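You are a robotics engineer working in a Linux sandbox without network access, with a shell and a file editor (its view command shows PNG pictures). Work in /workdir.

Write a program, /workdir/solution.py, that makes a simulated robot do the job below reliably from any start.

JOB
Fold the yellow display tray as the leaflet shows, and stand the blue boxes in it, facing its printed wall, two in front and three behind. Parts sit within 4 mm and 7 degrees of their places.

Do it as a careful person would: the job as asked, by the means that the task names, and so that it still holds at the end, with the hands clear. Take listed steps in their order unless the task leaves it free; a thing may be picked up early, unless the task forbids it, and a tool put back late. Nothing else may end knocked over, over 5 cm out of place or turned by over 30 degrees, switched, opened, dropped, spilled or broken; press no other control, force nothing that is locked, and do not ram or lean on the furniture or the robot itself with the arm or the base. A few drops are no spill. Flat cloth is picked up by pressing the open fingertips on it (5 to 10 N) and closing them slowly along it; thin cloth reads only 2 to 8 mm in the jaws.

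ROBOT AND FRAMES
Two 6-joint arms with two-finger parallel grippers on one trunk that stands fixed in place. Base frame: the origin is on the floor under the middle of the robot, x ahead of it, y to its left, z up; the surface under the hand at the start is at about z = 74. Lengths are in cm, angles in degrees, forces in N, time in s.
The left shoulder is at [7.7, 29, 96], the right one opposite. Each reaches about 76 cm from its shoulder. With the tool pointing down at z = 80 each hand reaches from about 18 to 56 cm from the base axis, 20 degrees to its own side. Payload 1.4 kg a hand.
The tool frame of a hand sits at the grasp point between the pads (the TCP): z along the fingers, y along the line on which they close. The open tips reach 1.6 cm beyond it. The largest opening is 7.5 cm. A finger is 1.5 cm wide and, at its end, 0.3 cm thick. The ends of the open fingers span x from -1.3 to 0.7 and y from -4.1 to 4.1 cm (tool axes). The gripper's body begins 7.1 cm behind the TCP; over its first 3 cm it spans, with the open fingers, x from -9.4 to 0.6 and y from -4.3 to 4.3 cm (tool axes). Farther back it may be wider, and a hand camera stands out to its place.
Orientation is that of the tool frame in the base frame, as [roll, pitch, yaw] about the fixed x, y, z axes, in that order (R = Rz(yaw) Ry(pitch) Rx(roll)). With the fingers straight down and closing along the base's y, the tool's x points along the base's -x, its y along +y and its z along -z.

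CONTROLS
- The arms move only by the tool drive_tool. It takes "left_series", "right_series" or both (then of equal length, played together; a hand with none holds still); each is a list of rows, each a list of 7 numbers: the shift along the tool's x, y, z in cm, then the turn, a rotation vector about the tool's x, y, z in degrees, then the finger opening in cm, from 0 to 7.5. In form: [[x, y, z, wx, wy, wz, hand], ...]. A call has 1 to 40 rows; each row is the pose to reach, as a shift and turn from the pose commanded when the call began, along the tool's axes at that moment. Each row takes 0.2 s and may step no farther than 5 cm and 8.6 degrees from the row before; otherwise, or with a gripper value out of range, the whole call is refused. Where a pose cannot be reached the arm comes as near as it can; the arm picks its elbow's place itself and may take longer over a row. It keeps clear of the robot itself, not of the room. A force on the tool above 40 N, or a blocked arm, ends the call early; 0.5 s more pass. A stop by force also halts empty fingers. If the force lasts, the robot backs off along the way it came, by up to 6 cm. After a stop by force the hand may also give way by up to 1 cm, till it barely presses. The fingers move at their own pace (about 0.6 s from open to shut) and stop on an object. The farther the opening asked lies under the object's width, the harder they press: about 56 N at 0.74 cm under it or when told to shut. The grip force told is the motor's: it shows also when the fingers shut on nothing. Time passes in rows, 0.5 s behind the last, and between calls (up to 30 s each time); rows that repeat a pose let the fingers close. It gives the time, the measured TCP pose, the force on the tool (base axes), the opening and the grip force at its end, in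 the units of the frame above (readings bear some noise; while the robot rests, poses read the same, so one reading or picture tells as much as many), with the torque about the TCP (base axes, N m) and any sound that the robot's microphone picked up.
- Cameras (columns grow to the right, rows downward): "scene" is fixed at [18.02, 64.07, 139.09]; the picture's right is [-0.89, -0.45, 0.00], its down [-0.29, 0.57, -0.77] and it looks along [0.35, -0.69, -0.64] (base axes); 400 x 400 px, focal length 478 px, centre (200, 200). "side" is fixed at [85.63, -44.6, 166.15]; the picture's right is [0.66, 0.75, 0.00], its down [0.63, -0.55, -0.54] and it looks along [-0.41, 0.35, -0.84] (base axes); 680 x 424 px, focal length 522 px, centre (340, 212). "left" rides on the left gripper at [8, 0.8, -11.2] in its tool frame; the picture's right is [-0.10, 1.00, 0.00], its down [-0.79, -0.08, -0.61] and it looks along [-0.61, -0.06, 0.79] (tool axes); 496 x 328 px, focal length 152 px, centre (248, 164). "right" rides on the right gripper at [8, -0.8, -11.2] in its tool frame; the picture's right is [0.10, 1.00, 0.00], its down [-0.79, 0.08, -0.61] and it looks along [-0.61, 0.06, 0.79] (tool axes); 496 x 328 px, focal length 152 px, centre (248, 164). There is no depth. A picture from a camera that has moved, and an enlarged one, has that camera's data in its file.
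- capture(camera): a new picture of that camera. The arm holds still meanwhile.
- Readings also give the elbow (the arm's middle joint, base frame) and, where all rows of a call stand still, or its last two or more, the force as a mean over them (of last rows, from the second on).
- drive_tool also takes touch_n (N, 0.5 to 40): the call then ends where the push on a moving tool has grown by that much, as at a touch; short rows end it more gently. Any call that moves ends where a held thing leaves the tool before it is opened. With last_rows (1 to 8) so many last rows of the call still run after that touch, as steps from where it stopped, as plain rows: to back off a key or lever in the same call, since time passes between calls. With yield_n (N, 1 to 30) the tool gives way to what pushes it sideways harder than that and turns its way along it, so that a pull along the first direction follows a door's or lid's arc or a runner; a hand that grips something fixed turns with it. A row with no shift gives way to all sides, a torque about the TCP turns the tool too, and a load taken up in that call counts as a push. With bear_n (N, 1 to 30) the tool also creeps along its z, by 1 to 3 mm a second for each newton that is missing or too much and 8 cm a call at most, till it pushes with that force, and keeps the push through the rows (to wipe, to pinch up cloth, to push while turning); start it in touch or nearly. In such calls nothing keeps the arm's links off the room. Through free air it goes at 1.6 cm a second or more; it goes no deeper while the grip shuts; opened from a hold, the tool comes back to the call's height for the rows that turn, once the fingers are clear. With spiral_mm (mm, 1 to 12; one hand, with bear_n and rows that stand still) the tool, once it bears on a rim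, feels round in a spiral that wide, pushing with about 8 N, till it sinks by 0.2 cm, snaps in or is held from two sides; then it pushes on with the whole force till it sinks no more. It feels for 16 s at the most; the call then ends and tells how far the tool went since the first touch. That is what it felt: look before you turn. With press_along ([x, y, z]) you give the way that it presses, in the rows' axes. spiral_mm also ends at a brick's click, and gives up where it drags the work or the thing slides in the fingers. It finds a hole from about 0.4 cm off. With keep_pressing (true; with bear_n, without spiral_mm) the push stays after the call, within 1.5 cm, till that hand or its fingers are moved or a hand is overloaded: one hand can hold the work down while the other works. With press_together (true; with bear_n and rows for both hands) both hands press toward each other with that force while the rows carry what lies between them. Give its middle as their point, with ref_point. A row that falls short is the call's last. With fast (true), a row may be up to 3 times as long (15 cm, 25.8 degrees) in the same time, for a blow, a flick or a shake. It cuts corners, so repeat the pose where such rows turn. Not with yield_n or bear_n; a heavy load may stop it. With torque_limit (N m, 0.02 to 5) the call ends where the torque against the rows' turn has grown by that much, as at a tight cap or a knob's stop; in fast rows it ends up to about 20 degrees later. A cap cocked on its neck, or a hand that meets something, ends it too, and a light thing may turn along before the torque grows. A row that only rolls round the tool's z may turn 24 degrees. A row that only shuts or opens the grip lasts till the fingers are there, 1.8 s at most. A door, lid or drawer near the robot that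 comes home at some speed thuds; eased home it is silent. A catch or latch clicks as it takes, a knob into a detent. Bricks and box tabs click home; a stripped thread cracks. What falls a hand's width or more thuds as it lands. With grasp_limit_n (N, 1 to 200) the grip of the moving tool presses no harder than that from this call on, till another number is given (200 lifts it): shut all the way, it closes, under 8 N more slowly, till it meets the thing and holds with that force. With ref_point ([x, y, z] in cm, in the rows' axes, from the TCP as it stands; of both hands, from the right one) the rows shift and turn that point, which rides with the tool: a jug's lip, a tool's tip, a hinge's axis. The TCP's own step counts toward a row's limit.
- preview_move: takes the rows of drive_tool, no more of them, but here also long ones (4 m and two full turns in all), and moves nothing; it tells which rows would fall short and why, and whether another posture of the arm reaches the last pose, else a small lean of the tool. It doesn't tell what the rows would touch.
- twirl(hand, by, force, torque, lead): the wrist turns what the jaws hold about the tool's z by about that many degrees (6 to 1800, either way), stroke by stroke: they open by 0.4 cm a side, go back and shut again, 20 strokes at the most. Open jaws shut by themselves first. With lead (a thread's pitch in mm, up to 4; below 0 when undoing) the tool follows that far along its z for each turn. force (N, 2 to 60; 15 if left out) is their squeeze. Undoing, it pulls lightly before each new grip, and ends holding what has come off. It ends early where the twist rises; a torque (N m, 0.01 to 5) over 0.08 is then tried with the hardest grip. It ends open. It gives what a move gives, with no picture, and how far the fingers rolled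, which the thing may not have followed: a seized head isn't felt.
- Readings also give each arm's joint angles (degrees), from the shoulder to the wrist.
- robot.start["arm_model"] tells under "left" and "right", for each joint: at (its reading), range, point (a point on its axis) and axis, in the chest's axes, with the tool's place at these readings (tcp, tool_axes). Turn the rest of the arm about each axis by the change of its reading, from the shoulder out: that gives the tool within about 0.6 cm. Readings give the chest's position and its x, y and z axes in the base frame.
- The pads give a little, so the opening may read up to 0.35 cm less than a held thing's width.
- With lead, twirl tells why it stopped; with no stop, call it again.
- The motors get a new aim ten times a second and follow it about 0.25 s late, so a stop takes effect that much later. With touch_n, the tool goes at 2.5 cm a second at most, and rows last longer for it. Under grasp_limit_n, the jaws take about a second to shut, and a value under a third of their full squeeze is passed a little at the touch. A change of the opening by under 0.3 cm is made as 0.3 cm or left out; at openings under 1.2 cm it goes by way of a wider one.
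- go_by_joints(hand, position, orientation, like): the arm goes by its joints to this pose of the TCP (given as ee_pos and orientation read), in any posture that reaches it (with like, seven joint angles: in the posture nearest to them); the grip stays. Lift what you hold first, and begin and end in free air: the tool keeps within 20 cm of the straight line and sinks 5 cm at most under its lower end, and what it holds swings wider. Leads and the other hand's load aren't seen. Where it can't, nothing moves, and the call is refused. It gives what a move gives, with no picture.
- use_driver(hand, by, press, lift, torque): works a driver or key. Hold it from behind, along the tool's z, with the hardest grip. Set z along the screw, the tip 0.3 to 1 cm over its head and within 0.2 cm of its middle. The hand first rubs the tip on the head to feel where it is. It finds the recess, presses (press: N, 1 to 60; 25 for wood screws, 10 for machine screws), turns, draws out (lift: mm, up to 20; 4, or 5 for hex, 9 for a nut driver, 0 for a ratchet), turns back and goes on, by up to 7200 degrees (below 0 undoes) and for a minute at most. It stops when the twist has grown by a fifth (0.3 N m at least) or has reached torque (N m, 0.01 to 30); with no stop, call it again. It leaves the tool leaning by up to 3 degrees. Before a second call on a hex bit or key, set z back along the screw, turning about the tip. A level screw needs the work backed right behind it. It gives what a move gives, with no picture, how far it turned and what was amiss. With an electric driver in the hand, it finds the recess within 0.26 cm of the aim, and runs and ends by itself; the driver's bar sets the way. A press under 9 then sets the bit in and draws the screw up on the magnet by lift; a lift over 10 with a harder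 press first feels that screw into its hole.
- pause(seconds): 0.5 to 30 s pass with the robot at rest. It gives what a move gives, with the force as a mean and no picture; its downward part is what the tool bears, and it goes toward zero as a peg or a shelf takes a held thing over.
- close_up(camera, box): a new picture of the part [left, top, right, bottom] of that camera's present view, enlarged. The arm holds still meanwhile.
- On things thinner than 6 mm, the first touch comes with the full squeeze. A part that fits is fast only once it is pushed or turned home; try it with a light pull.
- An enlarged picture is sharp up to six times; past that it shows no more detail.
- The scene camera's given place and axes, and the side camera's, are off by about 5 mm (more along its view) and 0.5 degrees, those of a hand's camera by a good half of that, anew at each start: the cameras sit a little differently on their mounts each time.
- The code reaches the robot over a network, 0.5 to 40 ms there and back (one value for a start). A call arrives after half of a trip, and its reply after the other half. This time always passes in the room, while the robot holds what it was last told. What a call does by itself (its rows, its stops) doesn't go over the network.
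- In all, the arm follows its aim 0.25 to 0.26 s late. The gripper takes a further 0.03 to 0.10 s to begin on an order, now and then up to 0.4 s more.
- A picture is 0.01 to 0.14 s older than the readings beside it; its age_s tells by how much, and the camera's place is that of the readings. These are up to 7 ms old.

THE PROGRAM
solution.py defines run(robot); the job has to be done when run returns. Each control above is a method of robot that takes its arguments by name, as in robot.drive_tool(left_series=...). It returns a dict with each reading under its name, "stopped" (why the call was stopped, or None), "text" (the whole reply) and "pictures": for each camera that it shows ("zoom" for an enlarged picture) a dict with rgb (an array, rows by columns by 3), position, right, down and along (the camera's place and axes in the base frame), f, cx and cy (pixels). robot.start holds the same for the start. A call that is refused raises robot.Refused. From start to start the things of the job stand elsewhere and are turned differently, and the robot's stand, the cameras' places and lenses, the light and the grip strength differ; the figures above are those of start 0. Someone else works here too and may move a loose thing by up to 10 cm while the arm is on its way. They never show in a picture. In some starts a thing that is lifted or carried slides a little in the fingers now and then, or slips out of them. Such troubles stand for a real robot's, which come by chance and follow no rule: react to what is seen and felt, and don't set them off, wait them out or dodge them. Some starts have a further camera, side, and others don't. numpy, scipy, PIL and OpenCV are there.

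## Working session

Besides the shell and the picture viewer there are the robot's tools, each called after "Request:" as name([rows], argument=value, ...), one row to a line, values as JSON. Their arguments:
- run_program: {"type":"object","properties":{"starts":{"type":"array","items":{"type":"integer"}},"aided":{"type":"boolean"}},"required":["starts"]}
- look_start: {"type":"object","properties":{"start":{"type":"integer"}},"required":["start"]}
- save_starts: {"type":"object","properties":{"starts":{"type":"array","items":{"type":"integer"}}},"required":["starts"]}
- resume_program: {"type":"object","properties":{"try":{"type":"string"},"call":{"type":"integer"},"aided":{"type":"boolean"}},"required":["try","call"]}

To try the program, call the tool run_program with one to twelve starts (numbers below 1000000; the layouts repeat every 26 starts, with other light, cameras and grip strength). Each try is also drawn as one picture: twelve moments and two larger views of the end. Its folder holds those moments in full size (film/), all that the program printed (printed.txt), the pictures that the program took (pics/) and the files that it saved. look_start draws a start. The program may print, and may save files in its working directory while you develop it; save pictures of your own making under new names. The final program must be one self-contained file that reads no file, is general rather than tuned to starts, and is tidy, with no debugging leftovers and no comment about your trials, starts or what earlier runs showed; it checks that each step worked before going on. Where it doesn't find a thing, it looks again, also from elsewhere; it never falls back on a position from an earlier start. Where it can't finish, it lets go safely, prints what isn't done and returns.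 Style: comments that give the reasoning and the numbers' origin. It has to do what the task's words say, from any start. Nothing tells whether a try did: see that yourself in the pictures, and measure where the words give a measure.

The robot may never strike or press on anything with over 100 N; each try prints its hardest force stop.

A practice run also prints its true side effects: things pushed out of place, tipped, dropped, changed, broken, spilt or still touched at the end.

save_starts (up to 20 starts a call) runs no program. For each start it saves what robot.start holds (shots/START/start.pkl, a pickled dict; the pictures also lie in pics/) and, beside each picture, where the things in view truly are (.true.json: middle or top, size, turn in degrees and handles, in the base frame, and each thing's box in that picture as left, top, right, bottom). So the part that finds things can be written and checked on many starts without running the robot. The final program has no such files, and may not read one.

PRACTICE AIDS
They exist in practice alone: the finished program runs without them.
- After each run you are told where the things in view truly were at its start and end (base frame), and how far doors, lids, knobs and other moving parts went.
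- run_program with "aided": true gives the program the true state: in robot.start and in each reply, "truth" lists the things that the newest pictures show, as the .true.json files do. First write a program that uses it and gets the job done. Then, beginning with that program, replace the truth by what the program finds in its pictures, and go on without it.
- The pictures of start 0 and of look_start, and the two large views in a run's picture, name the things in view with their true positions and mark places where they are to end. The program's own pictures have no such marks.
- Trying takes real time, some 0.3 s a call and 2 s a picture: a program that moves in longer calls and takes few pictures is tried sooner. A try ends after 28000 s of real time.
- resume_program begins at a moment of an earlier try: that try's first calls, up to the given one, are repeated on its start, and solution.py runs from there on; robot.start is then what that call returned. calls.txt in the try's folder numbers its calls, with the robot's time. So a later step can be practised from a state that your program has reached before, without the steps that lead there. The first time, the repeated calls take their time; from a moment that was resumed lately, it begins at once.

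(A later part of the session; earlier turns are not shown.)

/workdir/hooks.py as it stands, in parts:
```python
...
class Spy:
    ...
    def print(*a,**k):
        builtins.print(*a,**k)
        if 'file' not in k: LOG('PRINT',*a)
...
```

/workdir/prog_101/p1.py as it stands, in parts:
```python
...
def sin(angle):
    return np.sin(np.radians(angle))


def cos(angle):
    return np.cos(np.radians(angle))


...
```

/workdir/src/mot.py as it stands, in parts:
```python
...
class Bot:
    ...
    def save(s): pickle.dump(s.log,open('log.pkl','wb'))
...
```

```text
truly, at the end (base frame, cm): yellow display tray middle [38.2, -0.7, 74.1], turned -95.0 degrees; cistern block box middle [41.2, -1.1, 78.4], turned -94.0 degrees; cistern block box middle [41.8, 5.7, 78.4], turned -95.0 degrees; cistern block box middle [35.5, 2.9, 78.4], turned -95.0 degrees; cistern block box middle [34.8, -3.9, 78.4], turned -95.0 degrees; cistern block box middle [40.7, -7.4, 78.4], turned -95.0 degrees; yellow display tray right wall top middle [37.3, -11.7, 79.5], turned to 88.7 degrees (shut 90.0, open 0.0); yellow display tray right outer wall middle [37.3, -12.0, 76.8], turned to 89.5 degrees (shut 90.0, open 0.0); yellow display tray right front ear middle [33.5, -11.4, 76.7], turned to 89.6 degrees (shut 90.0, open 0.0); yellow display tray right inner wall middle [37.4, -11.3, 76.9], turned to 90.5 degrees (shut 90.0, open 0.0); yellow display tray right back ear middle [41.2, -12.0, 76.7], turned to 89.6 degrees (shut 90.0, open 0.0); yellow display tray left wall top middle [39.1, 10.3, 79.5], turned to 88.7 degrees (shut 90.0, open 0.0); yellow display tray left front ear middle [35.3, 10.6, 76.7], turned to 89.6 degrees (shut 90.0, open 0.0); yellow display tray left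 outer wall middle [39.1, 10.6, 76.8], turned to 89.5 degrees (shut 90.0, open 0.0); yellow display tray left inner wall middle [39.1, 9.9, 76.9], turned to 90.5 degrees (shut 90.0, open 0.0); yellow display tray left back ear middle [42.9, 10.0, 76.7], turned to 89.6 degrees (shut 90.0, open 0.0)
truly, parts that move: yellow display tray left front ear turns from 90 (shut) to 0 (open) degrees: 0 at the start, -75.6 to 161.6 on the way, 89.6 at the end; yellow display tray left outer wall turns from 90 (shut) to 0 (open) degrees: 0 at the start, -0.1 to 90.6 on the way, 89.5 at the end; yellow display tray left wall top turns from 90 (shut) to 0 (open) degrees: 0 at the start, -0.3 to 94.8 on the way, 88.7 at the end; yellow display tray right front ear turns from 90 (shut) to 0 (open) degrees: 0 at the start, -75.6 to 161.7 on the way, 89.6 at the end; yellow display tray left inner wall turns from 90 (shut) to 0 (open) degrees: 0 at the start, 0 to 107.6 on the way, 90.5 at the end; yellow display tray front wall turns from 90 (shut) to 0 (open) degrees: 0 at the start, 0 to 160.3 on the way, 89.4 at the end; yellow display tray left back ear turns from 90 (shut) to 0 (open) degrees: 0 at the start, -37.6 to 156.4 on the way, 89.6 at the end; yellow display tray right outer wall turns from 90 (shut) to 0 (open) degrees: 0 at the start, -0.1 to 90.8 on the way, 89.5 at the end
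Done: the tray is locked and the five boxes stand in their places.

start 127: the program ran to its end; ended at 1091 s after 576 calls; force stops 1, the hardest at 40 N; side effects: none; picture: runs/101_start127/film.png
truly, at the start (base frame, cm): yellow display tray middle [52.8, 9.6, 74.1], turned -77.0 degrees; cistern block box middle [35.0, 34.6, 78.1], turned -108.0 degrees; cistern block box middle [49.6, 41.0, 78.1], turned 126.0 degrees; cistern block box middle [32.0, -8.9, 78.1], turned 94.0 degrees; cistern block box middle [49.3, -16.1, 78.1], turned -97.0 degrees; cistern block box middle [67.1, -9.8, 78.1], turned 174.0 degrees; yellow display tray left front ear middle [40.5, 21.2, 74.1], turned to 0.0 degrees (shut 90.0, open 0.0); yellow display tray left wall top middle [49.0, 26.2, 74.1], turned to 0.0 degrees (shut 90.0, open 0.0); yellow display tray left inner wall middle [48.4, 29.0, 74.1], turned to 0.0 degrees (shut 90.0, open 0.0); yellow display tray left outer wall middle [49.7, 23.3, 74.1], turned to 0.0 degrees (shut 90.0, open 0.0); yellow display tray front wall middle [43.5, 7.5, 74.1], turned to 0.0 degrees (shut 90.0, open 0.0); yellow display tray left back ear middle [58.9, 25.4, 74.1], turned to 0.0 degrees (shut 90.0, open 0.0); yellow display tray back wall middle [62.2, 11.8, 74.1], turned to 0.0 degrees (shut 90.0, open 0.0); yellow display tray right front ear middle [46.8, -6.2, 74.1], turned to 0.0 degrees (shut 90.0, open 0.0); yellow display tray right outer wall middle [56.0, -4.0, 74.1], turned to 0.0 degrees (shut 90.0, open 0.0); yellow display tray right wall top middle [56.6, -6.9, 74.1], turned to 0.0 degrees (shut 90.0, open 0.0)
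truly, at the end (base frame, cm): yellow display tray middle [36.4, -1.3, 74.1], turned -95.0 degrees; cistern block box middle [40.1, 5.1, 78.4], turned -95.0 degrees; cistern block box middle [33.6, 2.4, 78.4], turned -95.0 degrees; cistern block box middle [39.3, -1.6, 78.4], turned -96.0 degrees; cistern block box middle [33.1, -4.5, 78.4], turned -96.0 degrees; cistern block box middle [38.7, -8.2, 78.4], turned -96.0 degrees; yellow display tray right wall top middle [35.3, -12.3, 79.5], turned to 89.3 degrees (shut 90.0, open 0.0); yellow display tray right outer wall middle [35.3, -12.6, 76.8], turned to 89.5 degrees (shut 90.0, open 0.0); yellow display tray right front ear middle [31.5, -11.9, 76.7], turned to 89.6 degrees (shut 90.0, open 0.0); yellow display tray right inner wall middle [35.4, -11.9, 76.9], turned to 89.9 degrees (shut 90.0, open 0.0); yellow display tray right back ear middle [39.2, -12.7, 76.7], turned to 89.6 degrees (shut 90.0, open 0.0); yellow display tray left wall top middle [37.4, 9.6, 79.5], turned to 89.3 degrees (shut 90.0, open 0.0); yellow display tray left front ear middle [33.6, 10.0, 76.7], turned to 89.6 degrees (shut 90.0, open 0.0); yellow display tray left outer wall middle [37.5, 10.0, 76.8], turned to 89.5 degrees (shut 90.0, open 0.0); yellow display tray left inner wall middle [37.4, 9.3, 76.9], turned to 89.9 degrees (shut 90.0, open 0.0); yellow display tray left back ear middle [41.3, 9.3, 76.7], turned to 89.6 degrees (shut 90.0, open 0.0)
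truly, parts that move: yellow display tray left front ear turns from 90 (shut) to 0 (open) degrees: 0 at the start, -76.8 to 161.4 on the way, 89.6 at the end; yellow display tray left wall top turns from 90 (shut) to 0 (open) degrees: 0 at the start, -0.1 to 95.2 on the way, 89.3 at the end; yellow display tray left inner wall turns from 90 (shut) to 0 (open) degrees: 0 at the start, 0 to 108 on the way, 89.9 at the end; yellow display tray left outer wall turns from 90 (shut) to 0 (open) degrees: 0 at the start, -0.1 to 90.6 on the way, 89.5 at the end; yellow display tray front wall turns from 90 (shut) to 0 (open) degrees: 0 at the start, 0 to 160.6 on the way, 89.4 at the end; yellow display tray left back ear turns from 90 (shut) to 0 (open) degrees: 0 at the start, -68.1 to 157.7 on the way, 89.6 at the end; yellow display tray back wall turns from 90 (shut) to 0 (open) degrees: 0 at the start, 0 to 159.3 on the way, 89.4 at the end; yellow display tray right front ear turns from 90 (shut) to 0 (open) degrees: 0 at the start, -76.8 to 161.8 on the way, 89.6 at the end
Done: the tray is locked and the five boxes stand in their places.
```

```bash
cd /workdir && ls runs/101_start116 runs/101_start116/film | head -40; cat > chk.py <<'EOF'
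"""true end errors from the replies' numbers: tray middle, end-wall part middles (right, left), boxes"""
import numpy as np,sys
D={
116:((36.4,-2.9,-98),[(34.9,-13.9),(34.9,-14.2),(31.1,-13.3),(35.0,-13.5),(38.7,-14.4)],[(37.9,8.0),(34.1,8.5),(38.0,8.3),(37.9,7.6),(41.8,7.4)],[(32.9,-5.6,-98),(40.3,3.3,-98),(33.9,.8,-98),(38.4,-9.8,-98),(39.4,-3.4,-98)]),
117:((37.9,-1.6,-94),[(37.2,-12.6),(33.4,-12.3),(37.2,-12.9),(37.2,-12.2),(41.0,-12.8)],[(38.6,9.4),(34.8,9.7),(38.7,9.8),(38.6,9.1),(42.5,9.2)],[(40.9,-1.6,-94),(41.3,5.0,-93),(35.2,2.1,-93),(34.7,-4.6,-93),(40.6,-8.4,-94)]),
118:((36.8,-1.7,-92),[(36.4,-12.7),(32.6,-12.6),(36.4,-13.1),(36.4,-12.3),(40.2,-12.9)],[(37.3,9.3),(33.5,9.4),(37.3,9.6),(37.3,8.9),(41.1,9.1)],[(39.9,-1.8,-92),(39.6,-8.6,-92),(33.7,-4.9,-92),(33.9,1.9,-92),(40.1,4.8,-92)]),
119:((36.4,-2.0,-95),[(35.4,-13.0),(35.4,-13.3),(31.6,-12.6),(35.5,-12.6),(39.3,-13.3)],[(37.4,9.0),(33.6,9.3),(37.5,9.3),(37.4,8.6),(41.3,8.6)],[(39.4,-2.2,-96),(38.9,-8.9,-95),(33.6,1.5,-95),(33.0,-4.8,-95),(40.0,4.4,-95)]),
120:((36.7,-2.0,-94),[(36.0,-13.0),(36.0,-13.3),(32.2,-12.8),(36.0,-12.6),(39.8,-13.2)],[(37.4,9.0),(33.5,9.2),(37.4,9.3),(37.4,8.6),(41.2,8.7)],[(39.6,-2.2,-93),(40.0,4.6,-94),(34.0,1.6,-94),(33.2,-5.1,-94),(39.4,-9.0,-94)]),
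121:((36.9,-1.2,-95),[(36.0,-12.2),(36.0,-12.5),(32.2,-11.8),(36.0,-11.8),(39.8,-12.5)],[(37.9,9.8),(34.1,10.1),(37.9,10.1),(37.9,9.4),(41.7,9.4)],[(40.7,5.1,-95),(34.1,2.4,-95),(33.7,-4.2,-94),(39.8,-1.5,-95),(39.3,-8.2,-96)]),
122:((36.7,-1.5,-94),[(35.9,-12.5),(35.9,-12.9),(32.1,-12.2),(35.9,-12.2),(39.7,-12.8)],[(37.6,9.4),(33.8,9.7),(37.6,9.8),(37.6,9.1),(41.4,9.1)],[(39.8,-1.8,-95),(40.2,4.7,-95),(33.3,-4.6,-94),(39.2,-8.4,-94),(33.8,2.0,-95)]),
123:((37.1,-1.6,-92),[(36.6,-12.6),(32.8,-12.4),(36.6,-12.9),(36.6,-12.2),(40.4,-12.75)],[(37.5,9.4),(33.7,9.6),(37.5,9.8),(37.5,9.0),(41.3,9.3)],[(40.3,5.0,-92),(34.1,1.9,-92),(34.0,-4.7,-92),(39.7,-8.4,-92),(40.3,-1.7,-92)]),
124:((37.1,-2.6,-98),[(35.6,-13.5),(35.5,-13.8),(31.8,-12.9),(35.6,-13.1),(39.4,-14.0)],[(38.7,8.3),(34.8,8.9),(38.7,8.7),(38.6,8.0),(42.5,7.8)],[(39.2,-9.5,-98),(41.1,3.7,-98),(33.4,-5.5,-98),(34.4,1.1,-98),(40.1,-3.2,-98)]),
125:((37.6,-.5,-95),[(36.6,-11.4),(36.6,-11.8),(32.8,-11.1),(36.7,-11.1),(40.5,-11.8)],[(38.7,10.5),(34.8,10.9),(38.7,10.8),(38.6,10.1),(42.5,10.2)],[(40.7,-.7,-95),(41.4,6.0,-95),(34.2,-3.5,-95),(40.2,-7.4,-96),(34.9,3.2,-96)]),
126:((38.2,-.7,-95),[(37.3,-11.7),(37.3,-12.0),(33.5,-11.4),(37.4,-11.3),(41.2,-12.0)],[(39.1,10.3),(35.3,10.6),(39.1,10.6),(39.1,9.9),(42.9,10.0)],[(41.2,-1.1,-94),(41.8,5.7,-95),(35.5,2.9,-95),(34.8,-3.9,-95),(40.7,-7.4,-95)]),
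127:((36.4,-1.3,-95),[(35.3,-12.3),(35.3,-12.6),(31.5,-11.9),(35.4,-11.9),(39.2,-12.7)],[(37.4,9.6),(33.6,10.0),(37.5,10.0),(37.4,9.3),(41.3,9.3)],[(40.1,5.1,-95),(33.6,2.4,-95),(39.3,-1.6,-96),(33.1,-4.5,-96),(38.7,-8.2,-96)]),
}
P=np.array([(-6.65,3.05),(0,3.05),(6.65,3.05),(-3.33,-3.05),(3.33,-3.05)])
def check(D):
  for s,(t,r,l,B) in D.items():
    r,l=np.mean(r,0),np.mean(l,0); c=(r+l)/2; d=r-l; a=np.arctan2(d[1],d[0]); R=np.array([[np.cos(a),-np.sin(a)],[np.sin(a),np.cos(a)]])
    B=np.array(B); L=(B[:,:2]-c)@R; i=[np.argmin(np.linalg.norm(L-p,axis=1)) for p in P]; e=L[i]-P
    print(s,'distinct',len(set(i)),'mm',np.round(10*np.linalg.norm(e,axis=1),1),'deg',np.round(np.abs(B[i,2]-np.degrees(a)).max(),1),' '.join(f'({x*10:+.1f},{y*10:+.1f})' for x,y in e))
if __name__=='__main__': check(D)
EOF
python3 chk.py
```

```text
runs/101_start116:
calls.txt
film
film.png
pics
printed.txt
solution.py

runs/101_start116/film:
00_0s.png
01_38s.png
02_84s.png
03_146s.png
04_209s.png
05_294s.png
06_412s.png
07_569s.png
08_746s.png
09_920s.png
10_1081s.png
11_1230s.png
116 distinct 5 mm [1.  0.6 2.1 0.5 2.4] deg 0.1 (-0.7,-0.7) (+0.4,-0.5) (-1.3,-1.6) (-0.4,+0.3) (-2.2,-0.8)
117 distinct 5 mm [1.6 1.7 0.7 1.7 0.9] deg 0.7 (-1.2,-1.1) (-1.5,-0.7) (+0.0,+0.7) (-1.4,+1.0) (-0.9,+0.4)
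118 distinct 5 mm [0.7 0.5 1.  1.8 0.5] deg 0.3 (-0.1,-0.7) (-0.5,+0.0) (+1.0,-0.2) (-1.8,-0.5) (-0.3,+0.3)
119 distinct 5 mm [1.  1.1 0.3 1.4 2.6] deg 0.8 (-0.5,-0.9) (-0.7,-0.8) (-0.0,+0.3) (+1.0,-1.0) (-2.3,-1.2)
120 distinct 5 mm [2.2 1.3 1.8 1.7 2.4] deg 0.6 (-1.5,-1.6) (+0.1,-1.3) (+1.6,+0.9) (-1.0,+1.4) (-0.3,-2.4)
121 distinct 5 mm [1.5 1.9 1.6 1.  0.9] deg 1.0 (+0.5,+1.4) (+0.5,-1.8) (+1.2,-1.0) (-0.1,-1.0) (-0.6,+0.7)
122 distinct 5 mm [1.8 0.2 0.8 1.7 1.6] deg 0.6 (+1.5,-0.9) (+0.1,+0.1) (-0.1,-0.8) (+0.2,-1.7) (-0.2,-1.5)
123 distinct 5 mm [0.9 2.  1.4 0.5 1.5] deg 0.3 (-0.5,-0.7) (-0.1,+2.0) (+0.6,-1.2) (-0.2,-0.4) (-0.8,+1.3)
124 distinct 5 mm [1.1 2.2 0.7 1.8 2.4] deg 0.0 (-1.1,+0.2) (+2.2,-0.1) (-0.7,-0.2) (+0.9,-1.6) (+1.0,-2.2)
125 distinct 5 mm [1.6 0.5 1.3 0.8 1.1] deg 0.7 (-1.4,+0.9) (-0.5,+0.1) (+0.2,+1.2) (-0.7,-0.2) (+0.0,-1.1)
126 distinct 5 mm [0.2 1.7 1.7 0.7 1.7] deg 0.6 (-0.2,+0.1) (+1.6,-0.5) (-1.7,-0.4) (-0.4,+0.5) (+1.3,-1.0)
127 distinct 5 mm [1.  1.3 1.  1.3 1.7] deg 0.5 (-0.9,+0.3) (+0.0,-1.3) (-0.2,-0.9) (-1.1,-0.8) (+1.5,+0.8)
```

View /workdir/runs/101_start118/film.png

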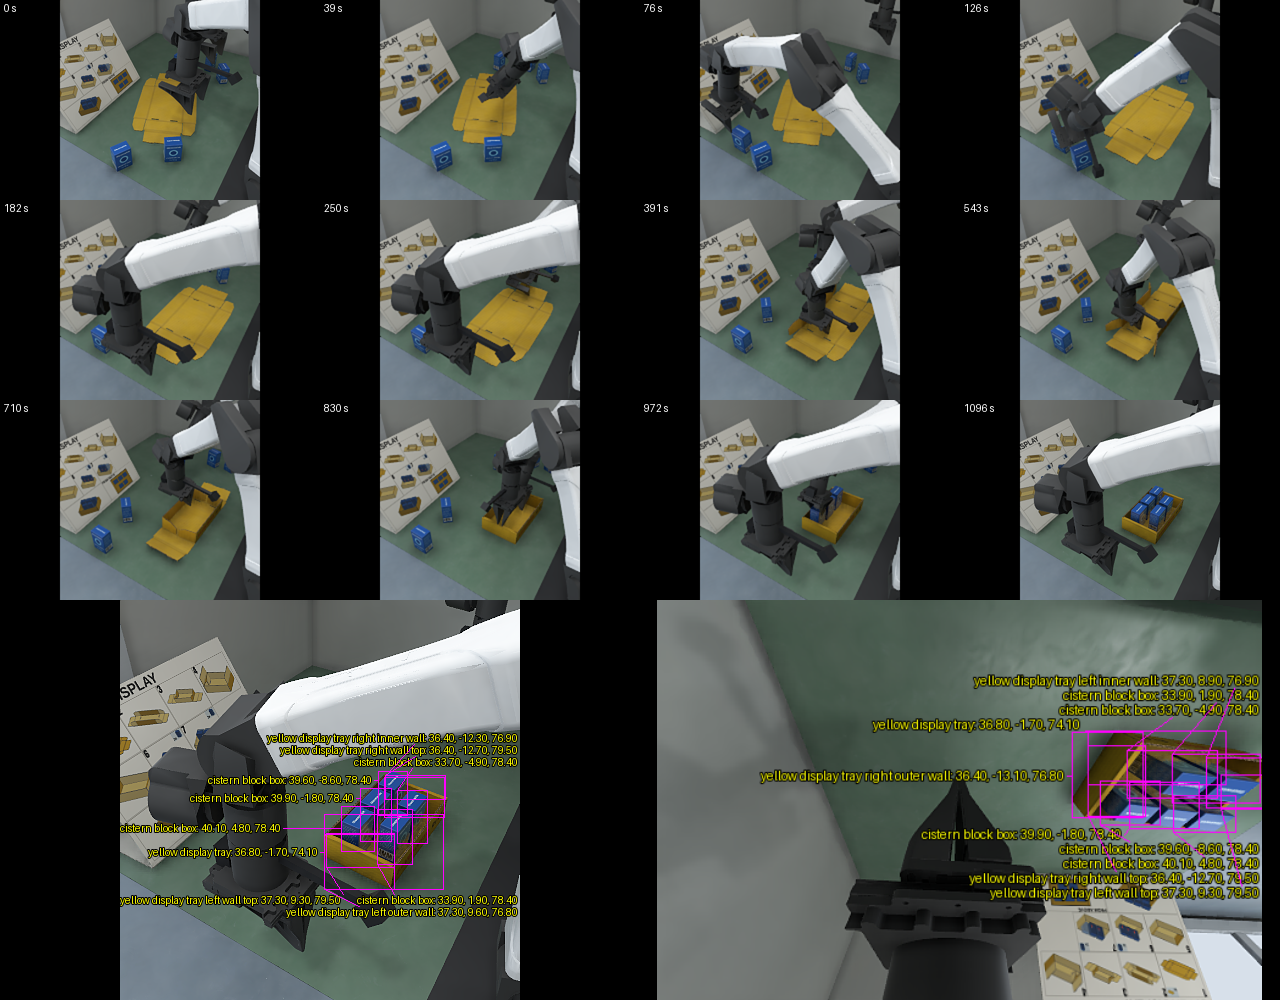

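```bash
cd /workdir; head -5 runs/101_start116/calls.txt | cut -c1-300; for s in 116 118 121 127; do echo == $s; grep -n -i -E 'stop|force|left the|refus|block' runs/101_start$s/calls.txt | cut -c1-260 | head; cat runs/101_start$s/printed.txt; done; ls runs/101_start118/pics | head -30
```

```text
1 2.1 s drive_tool
2 3.8 s drive_tool
3 3.9 s capture
4 5.6 s drive_tool
5 5.7 s capture
== 116
standing the boxes in the tray: stopped in row 6 (right hand): the held thing left the tool; the commanded pose is now the measured one; looking again
Done: the tray is locked and the five boxes stand in their places.
== 118
creasing an end flap: a box did not stay where it was put; looking again
Done: the tray is locked and the five boxes stand in their places.
== 121
creasing an end flap: stopped in row 14 (left hand): the force on the tool passed its limit at 40 N (the readings are from after the stop); the commanded pose is now the measured one; looking again
Done: the tray is locked and the five boxes stand in their places.
== 127
Done: the tray is locked and the five boxes stand in their places.
000_left.json
000_left.png
000_right.json
000_right.png
000_scene.json
000_scene.png
000_side.json
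000_side.png
003_right.json
003_right.png
006_right.json
006_right.png
008_right.json
008_right.png
011_right.json
011_right.png
013_right.json
013_right.png
016_right.json
016_right.png
018_right.json
018_right.png
020_right.json
020_right.png
023_right.json
023_right.png
026_left.json
026_left.png
029_left.json
029_left.png
```

```bash
cd /workdir && cat prog/p1.py
```

```text
"""Fold the yellow display tray as the leaflet shows and stand the five blue boxes in it.

The arms first calibrate themselves on the flat blank, whose outline is known. They set the
boxes aside, slide the blank to where both wrists can roll over it, and follow the leaflet:
long walls, ears, end walls, inner walls till the tabs click, three boxes behind, two in front.
Each step begins with a fresh look, is checked by sight, touch or sound, and is done again
where it fell short.

Units are cm, degrees and N. In the tray's own frame X runs along its length to the robot's
right, Y away from the robot and Z up from the table; sx and sy (+1 or -1) name its sides.
"""
import contextlib
import copy
import itertools
import re
from collections import Counter, namedtuple

import cv2
import numpy as np
from scipy.optimize import least_squares
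from scipy.spatial.distance import cdist
from scipy.spatial.transform import Rotation

X, Y, Z = np.eye(3)
SIDES = (1, -1)
TABLE_Z = 74.0
# From the poses that the robot refuses: x and z of the front edge of the beam that bears the arms,
# and the radius of a shoulder.
STAND, SHOULDER = (15.7, 86.0), 6.5

# The blank, measured in rectified pictures.
CARD = 0.25                      # thickness
WALL_Y, WALL = 6.9, 5.37         # a long wall's crease, and its height
EAR_X = 11.0                     # an ear's crease
END_X = (11.3, 16.65, 17.35)     # the creases of an end: outer wall, its top, inner wall
END_TIP = 22.5                   # the inner wall's free edge
RIM = WALL + CARD                # the closed tray's height

BOX = np.array([5.4, 3.6, 8.2])
BOX_WEIGHT, BOX_GRIP = 1.1, 10.0  # this grip holds the weight many times over and spares the carton
# The leaflet's view from above, in its order: the row at the back, then the one in front.
PLACES = [(6.65, 3.05), (0, 3.05), (-6.65, 3.05), (3.33, -3.05), (-3.33, -3.05)]


class Trouble(Exception):
    """A step did not go as planned."""


# ---------------------------------------------------------------- geometry

def rot(axis, angle):
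    x, y, z = np.asarray(axis, float) / np.linalg.norm(axis)
    k, t = np.array([[0, -z, y], [z, 0, -x], [-y, x, 0]]), np.radians(angle)
    return np.eye(3) + np.sin(t) * k + (1 - np.cos(t)) * k @ k


def from_rotvec(vector):
    return Rotation.from_rotvec(vector, degrees=True).as_matrix()


def rotvec(R):
    return Rotation.from_matrix(R).as_rotvec(degrees=True)


def sin(angle):
    return np.sin(np.radians(angle))


def cos(angle):
    return np.cos(np.radians(angle))


def wrap(angle, period=360.0):
    return (angle + period / 2) % period - period / 2


def turn_between(axis, a, b):
    """The turn about a unit axis that takes a toward b."""
    return np.degrees(np.arctan2(np.linalg.det([axis, a, b]), a @ b - (a @ axis) * (b @ axis)))


def facing(heading, tilt=0.0, roll=0.0):
    """Tool axes with the fingers down and the jaws across the heading. The camera looks along
    the heading; tilt swings the tips that way, and roll swings them to its left."""
    return rot(Z, heading) @ rot(X, roll) @ rot(Y, -tilt) @ np.diag([-1.0, 1.0, -1.0])


# ---------------------------------------------------------------- the arms

TIP = np.array([0.1, 0.0, 1.6])  # the point between the fingers' ends, from the TCP


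class Pose(namedtuple("Pose", "p R gap load", defaults=(0.0, np.zeros(6)))):
    """Where the fingertips are to be, the opening, and the force and moment (N cm) that they
    are to exert there."""

    def raised(self, by):
        return self._replace(p=self.p + by * Z)

    def toward(self, other, t):
        return Pose(self.p + t * (other.p - self.p),
                    from_rotvec(t * rotvec(other.R @ self.R.T)) @ self.R,
                    other.gap, self.load + t * (other.load - self.load))


class Chain:
    """An arm's kinematics up to the fingertips, from robot.start["arm_model"]."""

    JOINTS = [0, 1, 3, 4, 5, 6]  # the model's third joint is fixed

    def __init__(self, model, chest):
        self.q0 = np.array(model["at"])[self.JOINTS]
        self.limits = np.array(model["range"])[self.JOINTS]
        self.limits[2, 0] = 26  # the elbow is straight at 14 degrees; this keeps 3 mm of slack
        self.points = np.array(model["point"])[self.JOINTS] + chest
        self.axes = np.array(model["axis"])[self.JOINTS]
        self.axes /= np.linalg.norm(self.axes, axis=1)[:, None]
        self.R = Rotation.from_matrix(np.array(model["tool_axes"]).T).as_matrix()
        self.tip = np.array(model["tcp"]) + chest + self.R @ TIP

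    def forward(self, q):
        """The tips' place, the tool's axes, and a point on and the direction of each joint."""
        R, t, points, axes = np.eye(3), np.zeros(3), [], []
        turns = from_rotvec(self.axes * (q - self.q0)[:, None])
        for point, axis, turn in zip(self.points, self.axes, turns):
            points.append(R @ point + t)
            axes.append(R @ axis)
            t = t + R @ (point - turn @ point)
            R = R @ turn
        return R @ self.tip + t, R @ self.R, np.array(points), np.array(axes)

    def estimate(self, p, R):
        """Joint angles in closed form: joints two to four are parallel, the last two cross."""
        a, c, n = self.axes, self.points, self.axes[1]
        D = R @ self.R.T
        wrist0 = c[5] + a[5] * (a[5] @ (c[4] - c[5]))
        wrist = p + D @ (wrist0 - self.tip) - c[0]
        d0 = turn_between(a[0], wrist0 - c[0], wrist)
        D, wrist = rot(a[0], -d0) @ D, c[0] + rot(a[0], -d0) @ wrist
        now = turn_between(a[4], n, a[5])
        d4 = np.sign(now) * np.degrees(np.arccos(np.clip(n @ D @ a[5], -1, 1))) - now
        pitch = turn_between(n, rot(a[4], d4) @ a[5], D @ a[5])
        d5 = turn_between(a[5], a[4], rot(a[4], -d4) @ rot(n, -pitch) @ D @ a[4])
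        upper, fore = c[2] - c[1], c[3] - c[2]
        span = wrist - rot(n, pitch) @ (wrist0 - c[3]) - c[1]
        bent = (span @ span - upper @ upper - fore @ fore) / (
            2 * np.linalg.norm(upper) * np.linalg.norm(fore))
        now = turn_between(n, upper, fore)
        d2 = np.sign(now) * np.degrees(np.arccos(np.clip(bent, -1, 1))) - now
        d1 = turn_between(n, upper + rot(n, d2) @ fore, span)
        d3 = pitch - d1 - d2
        return wrap(self.q0 + [d0, d1, d2 * np.sign(n @ a[2]), d3 * np.sign(n @ a[3]), d4, d5])

    def inverse(self, p, R):
        """Joint angles, and the degrees left to the nearest stop (below 0: out of reach)."""
        q = self.estimate(p, R)
        for _ in range(6):
            p1, R1, points, axes = self.forward(q)
            miss = np.r_[p - p1, 20 * np.radians(rotvec(R @ R1.T))]  # 20 cm: the hand's length
            if not 0.01 < np.linalg.norm(miss) < 2:
                break
            J = np.vstack([np.cross(axes, p1 - points).T, 20 * axes.T])
            q = q + np.degrees(np.linalg.solve(J.T @ J + np.eye(6), J.T @ miss))
        room = min((q - self.limits[:, 0]).min(), (self.limits[:, 1] - q).min())
        return q, room if np.linalg.norm(miss) < 0.1 else -1.0


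def hand_balls(pose):
    """Balls (x, y, z, radius) that cover the fingers, the gripper and its camera."""
    finger = [(0.1, 1.1, 0.5), (-0.2, 0, 0.7), (-0.5, -1.5, 1), (-0.6, -3.3, 1.2),
              (-2.2, -3.6, 1), (-0.9, -5.5, 1.5), (-3.5, -5.7, 1.5), (-6, -6.6, 1.2)]
    balls = [(x, s * (pose.gap + r) / 2, z, r) for s in SIDES for x, z, r in finger]
    balls += [(x, y, -8.6, 1.9) for x in (-7.9, -5.5, -3.2, -0.9) for y in (-2.9, 0, 2.9)]
    balls += [(-4.3, 0, z, 3.2) for z in (-12, -14.5, -17)] + [(-8.3, 0, -11.3, 2.2)]
    balls += [(x, 0, -12.3, 1) for x in (0, 2, 4, 6)] + [(8.3, 0, -11.7, 2)]
    balls = np.array(balls)
    return np.c_[(balls[:, :3] - TIP) @ pose.R.T + pose.p, balls[:, 3]]


def clearance(a, b):
    """The least distance between two sets of balls."""
    apart = np.linalg.norm(a[:, None, :3] - b[None, :, :3], axis=2)
    return (apart - a[:, None, 3] - b[None, :, 3]).min()


class Arm:
    """One arm: what it reads, how that differs from the truth, and what it was last told."""

    # Measured on the arms, joint by joint: how far friction leaves the reading behind the
    # command, and play the link behind the reading (degrees); the sag under the hand's weight
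    # that the reading misses (degrees a cm of lever); and the stiffness (N cm a radian).
    FRICTION = np.array([0.2, 0.7, 0.6, 0.5, 0.35, 0.35])
    PLAY = np.array([0.165, 0.03, 0, 0.035, 0.083, 0])
    SAG = np.array([0, 0.022, 0, 0.056, 0.085, 0])
    STIFFNESS = np.array([8000.0, 8000, 8000, 1000, 1000, 1000])
    MIDDLE = np.array([45.0, 0.0, TABLE_Z])  # the stand's lean is reckoned about this point

    def __init__(self, name, start):
        self.name = name
        self.sx = 1 if name == "right" else -1
        self.chain = Chain(start["arm_model"][name], np.array(start["chest position"]))
        # Joint offsets (6), the stand's shift and lean (3 + 3), the camera's on its mount (3 + 3).
        self.errors = np.zeros(18)
        self.sense = np.zeros(6)  # the way that each joint last moved
        self.trim = np.zeros(6)   # what Body.settle added to the command, till the next travel
        self.rests = 5            # how many rests the belief in the robot's own command is worth
        self.wall = -np.inf       # y of the room's wall at the table's right end, once it is seen
        self.grip = None          # the limit on the jaws' force that was last given
        self.read(start)
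        self.restart(self.reading._replace(gap=float(np.clip(self.width, 0, 7.5))))

    def read(self, reply):
        R = Rotation.from_euler("xyz", reply[self.name + "_orientation"], degrees=True).as_matrix()
        self.width = reply[self.name + "_grip_width"]
        self.reading = Pose(np.array(reply[self.name + "_ee_pos"]) + R @ TIP, R, self.width)
        q = np.array(reply[self.name + "_joint angles"])[Chain.JOINTS]
        self.rounding = self.reading.p - self.chain.forward(q)[0]
        self.q = q - self.PLAY * self.sense

    def restart(self, sent):
        """Go on from where the arm is, after a call that ended at this commanded pose."""
        self.sent, self.aim, self.aim_q = sent, self.now._replace(gap=sent.gap), self.q
        self.trim *= 0

    def recheck(self):
        """Rows count from the robot's own command, which is known only roughly after a stop.
        The mean of the misses at rest in free air tells by how much it is off."""
        self.rests = min(self.rests + 1, 10)
        p, R = self.chain.forward(self.aim_q + self.PLAY * self.sense)[:2]
        shown = Pose(self.sent.p + self.reading.p - p, self.reading.R @ R.T @ self.sent.R, self.sent.gap)
        self.sent = self.sent.toward(shown, 1 / self.rests)

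    def sag(self, q):
        p, R, points, axes = self.chain.forward(q)
        weight_at = p + R @ [-3.5, 0, -15]
        return self.SAG * (np.cross(Z, weight_at - points) * axes).sum(1)

    def pose_at(self, q, rounding=0.0):
        """Where the fingertips truly are at these joint readings."""
        q = q + self.errors[:6]
        p, R = self.chain.forward(q + self.sag(q))[:2]
        lean = from_rotvec(self.errors[9:12])
        return Pose(self.MIDDLE + lean @ (p - self.MIDDLE) + self.errors[6:9] + rounding, lean @ R)

    @property
    def now(self):
        return self.pose_at(self.q, self.rounding)._replace(gap=self.width)

    @property
    def holds_box(self):
        return self.grip == BOX_GRIP and self.width > self.sent.gap + 3

    @property
    def blocked(self):
        """Whether the hand stays farther over or beside its aim than friction leaves it, which is
        up to 1.3 degrees at the shoulder."""
        off = self.now.p - self.aim.p
        slack = sin(1.3) * max(40, np.linalg.norm((self.aim.p - self.chain.points[0])[:2]))
        return off[2] > slack or np.linalg.norm(off[:2]) > slack + 0.2

    def solve(self, pose):
        """The joint readings for a true pose, and their room as Chain.inverse gives it."""
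        back = from_rotvec(self.errors[9:12]).T
        p = self.MIDDLE + back @ (pose.p - self.errors[6:9] - self.MIDDLE)
        q, room = self.chain.inverse(p, back @ pose.R)
        q = q - self.sag(q) - self.errors[:6]
        limits = self.chain.limits
        return q, min(room, (q - limits[:, 0]).min(), (limits[:, 1] - q).min())

    def reaches(self, *poses, room=4.0):
        return all(self.solve(pose)[1] >= room and self.leeway(pose) > 2.0 for pose in poses)

    def leeway(self, pose):
        """The hand's distance from the robot's beam, from its own shoulder and from the wall."""
        balls = hand_balls(pose)
        return (np.min([np.linalg.norm(np.maximum(balls[:, ::2] - STAND, 0), axis=1),
                        np.linalg.norm(balls[:, :2] - self.chain.points[0, :2], axis=1) - SHOULDER,
                        balls[:, 1] - self.wall], 0) - balls[:, 3]).min()

    def command(self, q, pose):
        """What to tell the soft joints so that they get to q and exert the pose's load."""
        self.sense = np.clip(self.sense + (q - self.aim_q) / 0.1, -1, 1)
        self.aim, self.aim_q = pose, q
        p, _, points, axes = self.chain.forward(q + self.errors[:6])
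        torques = np.cross(axes, p - points) @ pose.load[:3] + axes @ pose.load[3:]
        lead = (self.FRICTION + self.PLAY) * self.sense + np.degrees(torques / self.STIFFNESS)
        sent = Pose(*self.chain.forward(q + lead + self.trim)[:2], pose.gap)
        if pose.load.any():  # the command lies beyond the hand, and is refused too near the beam
            return sent._replace(p=sent.p + max(0, 1.2 - self.leeway(sent)) * X)
        return sent

    def balls(self, q, gap):
        """Balls that cover the hand, the wrist, the forearm and the upper arm."""
        _, _, c, axes = self.chain.forward(q + self.errors[:6])
        c = c + self.errors[6:9]
        links = [[*(c[4] + 1.5 * np.sign(axes[4] @ (c[4] - c[3])) * axes[4]), 3.7],
                 [*(c[3] + c[4]) / 2, 3.5]]
        links += [[*(c[3] + t * (c[2] - c[3])), 4.2] for t in np.linspace(0, 1, 8)]
        links += [[*(c[1] + t * (c[2] - c[1])), 4.8] for t in np.linspace(0, 1, 7)]
        return np.vstack([hand_balls(self.pose_at(q)._replace(gap=gap)), links])


class Body:
    """Both arms, moved in true coordinates."""

    def __init__(self, robot):
        self.robot = robot
        self.arms = {1: Arm("right", robot.start), -1: Arm("left", robot.start)}
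        self.heard = ""

    def take(self, reply):
        for arm in self.arms.values():
            if arm.name + "_ee_pos" in reply:
                arm.read(reply)
        self.heard += str(reply.get("heard") or "")
        return reply

    def move(self, paths, step=1.0, turn=5.0, grip=None):
        """Lead each arm of paths through its poses, by at most step cm, turn degrees and
        2 N a row. Nothing moves unless all of it is in reach and the arms stay apart."""
        arms = list(paths)
        rows = [[arm.aim for arm in arms]]
        for goals in zip(*paths.values()):
            pairs = list(zip(rows[-1], goals))
            count = max(max(np.linalg.norm(b.p - a.p) / step,
                            np.linalg.norm(rotvec(b.R @ a.R.T)) / turn,
                            np.linalg.norm((b.load - a.load) / [2, 2, 2, 30, 30, 30]))
                        for a, b in pairs)
            count = max(1, int(np.ceil(count - 1e-6)))
            rows += [[a.toward(b, k / count) for a, b in pairs] for k in range(1, count + 1)]
        balls = {arm: arm.balls(arm.aim_q, arm.aim.gap) for arm in self.arms.values()}
        plan, least = [], min(0.3, clearance(*balls.values()) - 0.3)
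        for row in rows[1:]:
            solved = [arm.solve(pose) for arm, pose in zip(arms, row)]
            if min(room for _, room in solved) < 0:
                raise Trouble("a pose is out of reach")
            plan.append([(arm, q, pose) for arm, (q, _), pose in zip(arms, solved, row)])
            balls.update({arm: arm.balls(q, pose.gap) for arm, q, pose in plan[-1]})
            if clearance(*balls.values()) < least:
                raise Trouble("the arms would meet")
        self.send(arms, [[arm.command(q, pose) for arm, q, pose in row] for row in plan], grip)

    def send(self, arms, rows, grip):
        """Play commanded poses, cut to drive_tool's limits of 5 cm, 8.6 degrees and 40 rows."""
        while rows:
            fine = [[arm.sent for arm in arms]]
            for row in rows:
                pairs = list(zip(fine[-1], row))
                count = 1 + int(max(max(np.linalg.norm(b.p - a.p) / 4.6,
                                        np.linalg.norm(rotvec(b.R @ a.R.T)) / 8.4)
                                    for a, b in pairs))
                fine += [[a.toward(b, k / count) for a, b in pairs] for k in range(1, count + 1)]
            rows = fine[1:]
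            # A call's turn stays below half a circle, where a rotation vector would flip.
            batch = list(itertools.takewhile(
                lambda row: all(np.linalg.norm(rotvec(arm.sent.R.T @ pose.R)) < 150
                                for arm, pose in zip(arms, row)), rows[:40]))
            call = {} if grip is None else {"grasp_limit_n": grip}
            with_box = any(arm.holds_box for arm in arms)
            idle = {arm: arm.reading for arm in self.arms.values() if arm not in arms}
            for arm, poses in zip(arms, zip(*batch)):
                p0, R0 = arm.sent[:2]
                call[arm.name + "_series"] = [
                    [float(v) for v in (*(R0.T @ (p - R @ TIP - p0) + TIP), *rotvec(R0.T @ R), gap)]
                    for p, R, gap, _ in poses]
                arm.sent, arm.grip = poses[-1], grip or arm.grip
            reply = self.take(self.robot.drive_tool(**call))
            why, short = reply.get("stopped"), re.search(r"out of reach.*?row (\d+)", reply["text"])
            if not (why or short):
                rows = rows[len(batch):]
                continue
            if not why:  # back off a little, or the robot would refuse the next move too
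                *done, last = batch[:int(short[1])]
                for arm, pose in zip(arms, last):
                    arm.sent, arm.rests = pose, 0
                self.send(arms, done[:-5:-1], None)
                for arm in arms:
                    arm.restart(arm.sent)
                raise Trouble("the robot fell short of a pose")
            # A stop makes both hands' poses at that moment their commanded ones.
            held = [arm.sent for arm in idle]
            arms = arms + list(idle)
            for arm in arms:
                arm.sent, arm.rests = idle.get(arm, arm.reading)._replace(gap=arm.sent.gap), 1
            # Two stops do no harm: card that slides in the jaws, and, once, the resting hand's
            # pinning force with the joints' friction on top. Go on from that row, pinning again.
            pinning = any(arm.aim.load.any() and f"{arm.name} hand): the force" in why for arm in idle)
            if with_box or not (pinning or "left the tool" in why):
                for arm in arms:
                    arm.restart(arm.sent)
                raise Trouble(why)
            rows = [row + held for row in rows[int(re.search(r"row (\d+)", why)[1]) - 1:]]

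    def settle(self, arm, within, lever=np.zeros(3)):
        """Friction leaves the hand some millimetres off its aim, and from rest the joints move
        only in jumps. But the same approach ends the same way. So back off upward and come again,
        trimmed by the miss, till the tips, or a point at this lever from them, are within so many cm."""
        aim = arm.aim
        run_up = arm.solve(aim.raised(1.2))[0] - arm.aim_q
        run_up = np.where(np.abs(run_up) > 0.4, run_up, np.copysign(0.4, -arm.sense))
        start = arm.pose_at(arm.aim_q + run_up)._replace(gap=aim.gap, load=aim.load)
        for gain in (0.8, 0.9, 0.7, 0.5, 0.5):
            now = arm.now
            if not within < np.abs(aim.p - now.p + (aim.R - now.R) @ lever).max() < 1.2:
                return
            arm.trim += gain * (arm.aim_q - arm.solve(now)[0])
            self.move({arm: [start, start, aim, aim]})

    def travel(self, goals, step=4.0):
        """Take empty hands through the air by the joints, so that no wrist winds past its stop,
        and never below the straight way's height. The last rows let the arm come to rest."""
        ends = {arm: arm.solve(goal) for arm, goal in goals.items()}
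        if min(room for _, room in ends.values()) < 0:
            raise Trouble("a pose is out of reach")
        count = 1 + int(max(max(np.abs(q - arm.aim_q).max() / 7,
                                np.linalg.norm(goals[arm].p - arm.aim.p) / (0.85 * step))
                            for arm, (q, _) in ends.items()))
        paths = {arm: [] for arm in goals}
        for arm, goal in goals.items():
            for t in np.arange(1, count) / count:
                pose = arm.pose_at(arm.aim_q + t * (ends[arm][0] - arm.aim_q))._replace(gap=goal.gap)
                level = pose.raised(max(0, arm.aim.toward(goal, t).p[2] - pose.p[2]))
                paths[arm].append(level if arm.reaches(level, room=0) else pose)
            paths[arm] += [goal] * 3
            arm.trim *= 0
        self.move(paths, step, 8.0, grip=40)
        for arm in goals:
            arm.recheck()

    def look(self, arm):
        picture = self.take(self.robot.capture(camera=arm.name))["pictures"][arm.name]
        return View(picture, self, arm)
```

```bash
cd /workdir && awk '$2>110 && $2<260 && /capture/' runs/101_start118/calls.txt | tr '\n' ';'; echo; ls runs/101_start118/pics | grep png | sed -n 20,60p | tr '\n' ' '; echo; echo; awk '$2>80 && $2<300 && /capture/' runs/101_start121/calls.txt | tr '\n' ';'; echo; ls runs/101_start121/pics | grep png | sed -n 20,60p | tr '\n' ' '; ls runs/101_start121/film
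```

```text
68 115.5 s capture;70 118.2 s capture;73 126.5 s capture;79 137.8 s capture;84 143.8 s capture;87 149.0 s capture;89 150.8 s capture;91 155.5 s capture;94 161.9 s capture;96 163.7 s capture;98 168.3 s capture;100 171.7 s capture;102 174.3 s capture;104 176.5 s capture;106 179.2 s capture;110 192.3 s capture;116 202.6 s capture;121 208.7 s capture;123 212.6 s capture;130 225.6 s capture;135 231.3 s capture;144 256.4 s capture;146 259.0 s capture;
041_left.png 043_left.png 046_left.png 049_left.png 057_left.png 063_left.png 073_right.png 075_right.png 084_right.png 087_right.png 091_left.png 098_left.png 104_left.png 107_right.png 110_right.png 112_right.png 116_left.png 118_left.png 120_left.png 123_right.png 125_right.png 127_left.png 129_left.png 135_right.png 142_right.png 147_right.png 149_right.png 158_right.png 163_right.png 174_right.png 176_right.png 187_left.png 189_left.png 202_right.png 205_right.png 215_right.png 217_right.png 228_right.png 230_right.png 244_right.png 246_right.png 

55 83.3 s capture;61 94.7 s capture;66 100.4 s capture;74 119.0 s capture;76 121.7 s capture;83 138.0 s capture;85 140.6 s capture;88 150.9 s capture;94 163.6 s capture;99 169.4 s capture;108 191.0 s capture;110 193.6 s capture;119 216.4 s capture;121 219.0 s capture;130 241.0 s capture;132 243.6 s capture;143 267.4 s capture;145 269.2 s capture;147 273.8 s capture;150 280.2 s capture;152 282.0 s capture;154 286.6 s capture;156 289.7 s capture;158 292.3 s capture;160 294.4 s capture;162 297.0 s capture;
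041_left.png 043_left.png 046_left.png 050_right.png 057_right.png 063_right.png 067_right.png 075_right.png 081_right.png 090_right.png 093_right.png 101_right.png 104_right.png 108_left.png 115_left.png 120_left.png 131_right.png 134_right.png 145_right.png 147_right.png 158_left.png 160_left.png 173_right.png 175_right.png 177_right.png 180_left.png 183_left.png 185_left.png 187_right.png 189_right.png 191_left.png 194_left.png 204_left.png 206_left.png 220_right.png 222_right.png 232_right.png 234_right.png 243_right.png 245_right.png 259_right.png 00_0s.png
01_38s.png
02_81s.png
03_133s.png
04_194s.png
05_267s.png
06_409s.png
07_562s.png
08_737s.png
09_862s.png
10_1008s.png
11_1128s.png
```

```bash
cd /workdir && python3 - <<'EOF'
from PIL import Image, ImageDraw
import glob
def sheet(run,names,out,cols=3):
    ims=[Image.open(f'runs/{run}/pics/{n}.png').convert('RGB') for n in names]
    w,h=ims[0].size; S=Image.new('RGB',(w*cols,h*((len(ims)+cols-1)//cols)))
    for i,(im,n) in enumerate(zip(ims,names)):
        im=im.rotate(180); ImageDraw.Draw(im).text((5,5),n,fill=(255,255,0)); S.paste(im,(i%cols*w,i//cols*h))
    S.save(out)
sheet('101_start118',['091_left','098_left','104_left','116_left','118_left','120_left'],'pics/s118.png')
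EOF
sed -n 73,90p runs/101_start118/calls.txt | tr '\n' ';'; echo; sed -n 130,147p runs/101_start121/calls.txt | tr '\n' ';'; cat runs/101_start118/pics/104_left.json | head -c 600
```

```text
73 126.5 s capture;74 127.7 s drive_tool;75 129.1 s drive_tool;76 132.3 s drive_tool;77 133.4 s drive_tool;78 137.8 s drive_tool;79 137.8 s capture;80 138.6 s drive_tool;81 139.8 s drive_tool;82 141.6 s drive_tool;83 143.8 s drive_tool;84 143.8 s capture;85 147.2 s drive_tool;86 149.0 s drive_tool;87 149.0 s capture;88 150.8 s drive_tool;89 150.8 s capture;90 155.4 s drive_tool;
130 241.0 s capture;131 243.5 s drive_tool;132 243.6 s capture;133 247.5 s drive_tool;134 249.1 s drive_tool;135 252.2 s drive_tool;136 254.0 s drive_tool;137 257.1 s drive_tool;138 258.7 s drive_tool;139 259.4 s drive_tool;140 261.0 s drive_tool;141 265.6 s drive_tool;142 267.4 s drive_tool;143 267.4 s capture;144 269.2 s drive_tool;145 269.2 s capture;146 273.8 s drive_tool;147 273.8 s capture;{"position": [47.93, 3.62, 89.98], "right": [-0.6224, 0.7803, 0.0625], "down": [0.1912, 0.0742, 0.9787], "along": [0.759, 0.621, -0.1953], "f": 152.3, "cx": 248.0, "cy": 164.0, "age_s": 0.12}
```

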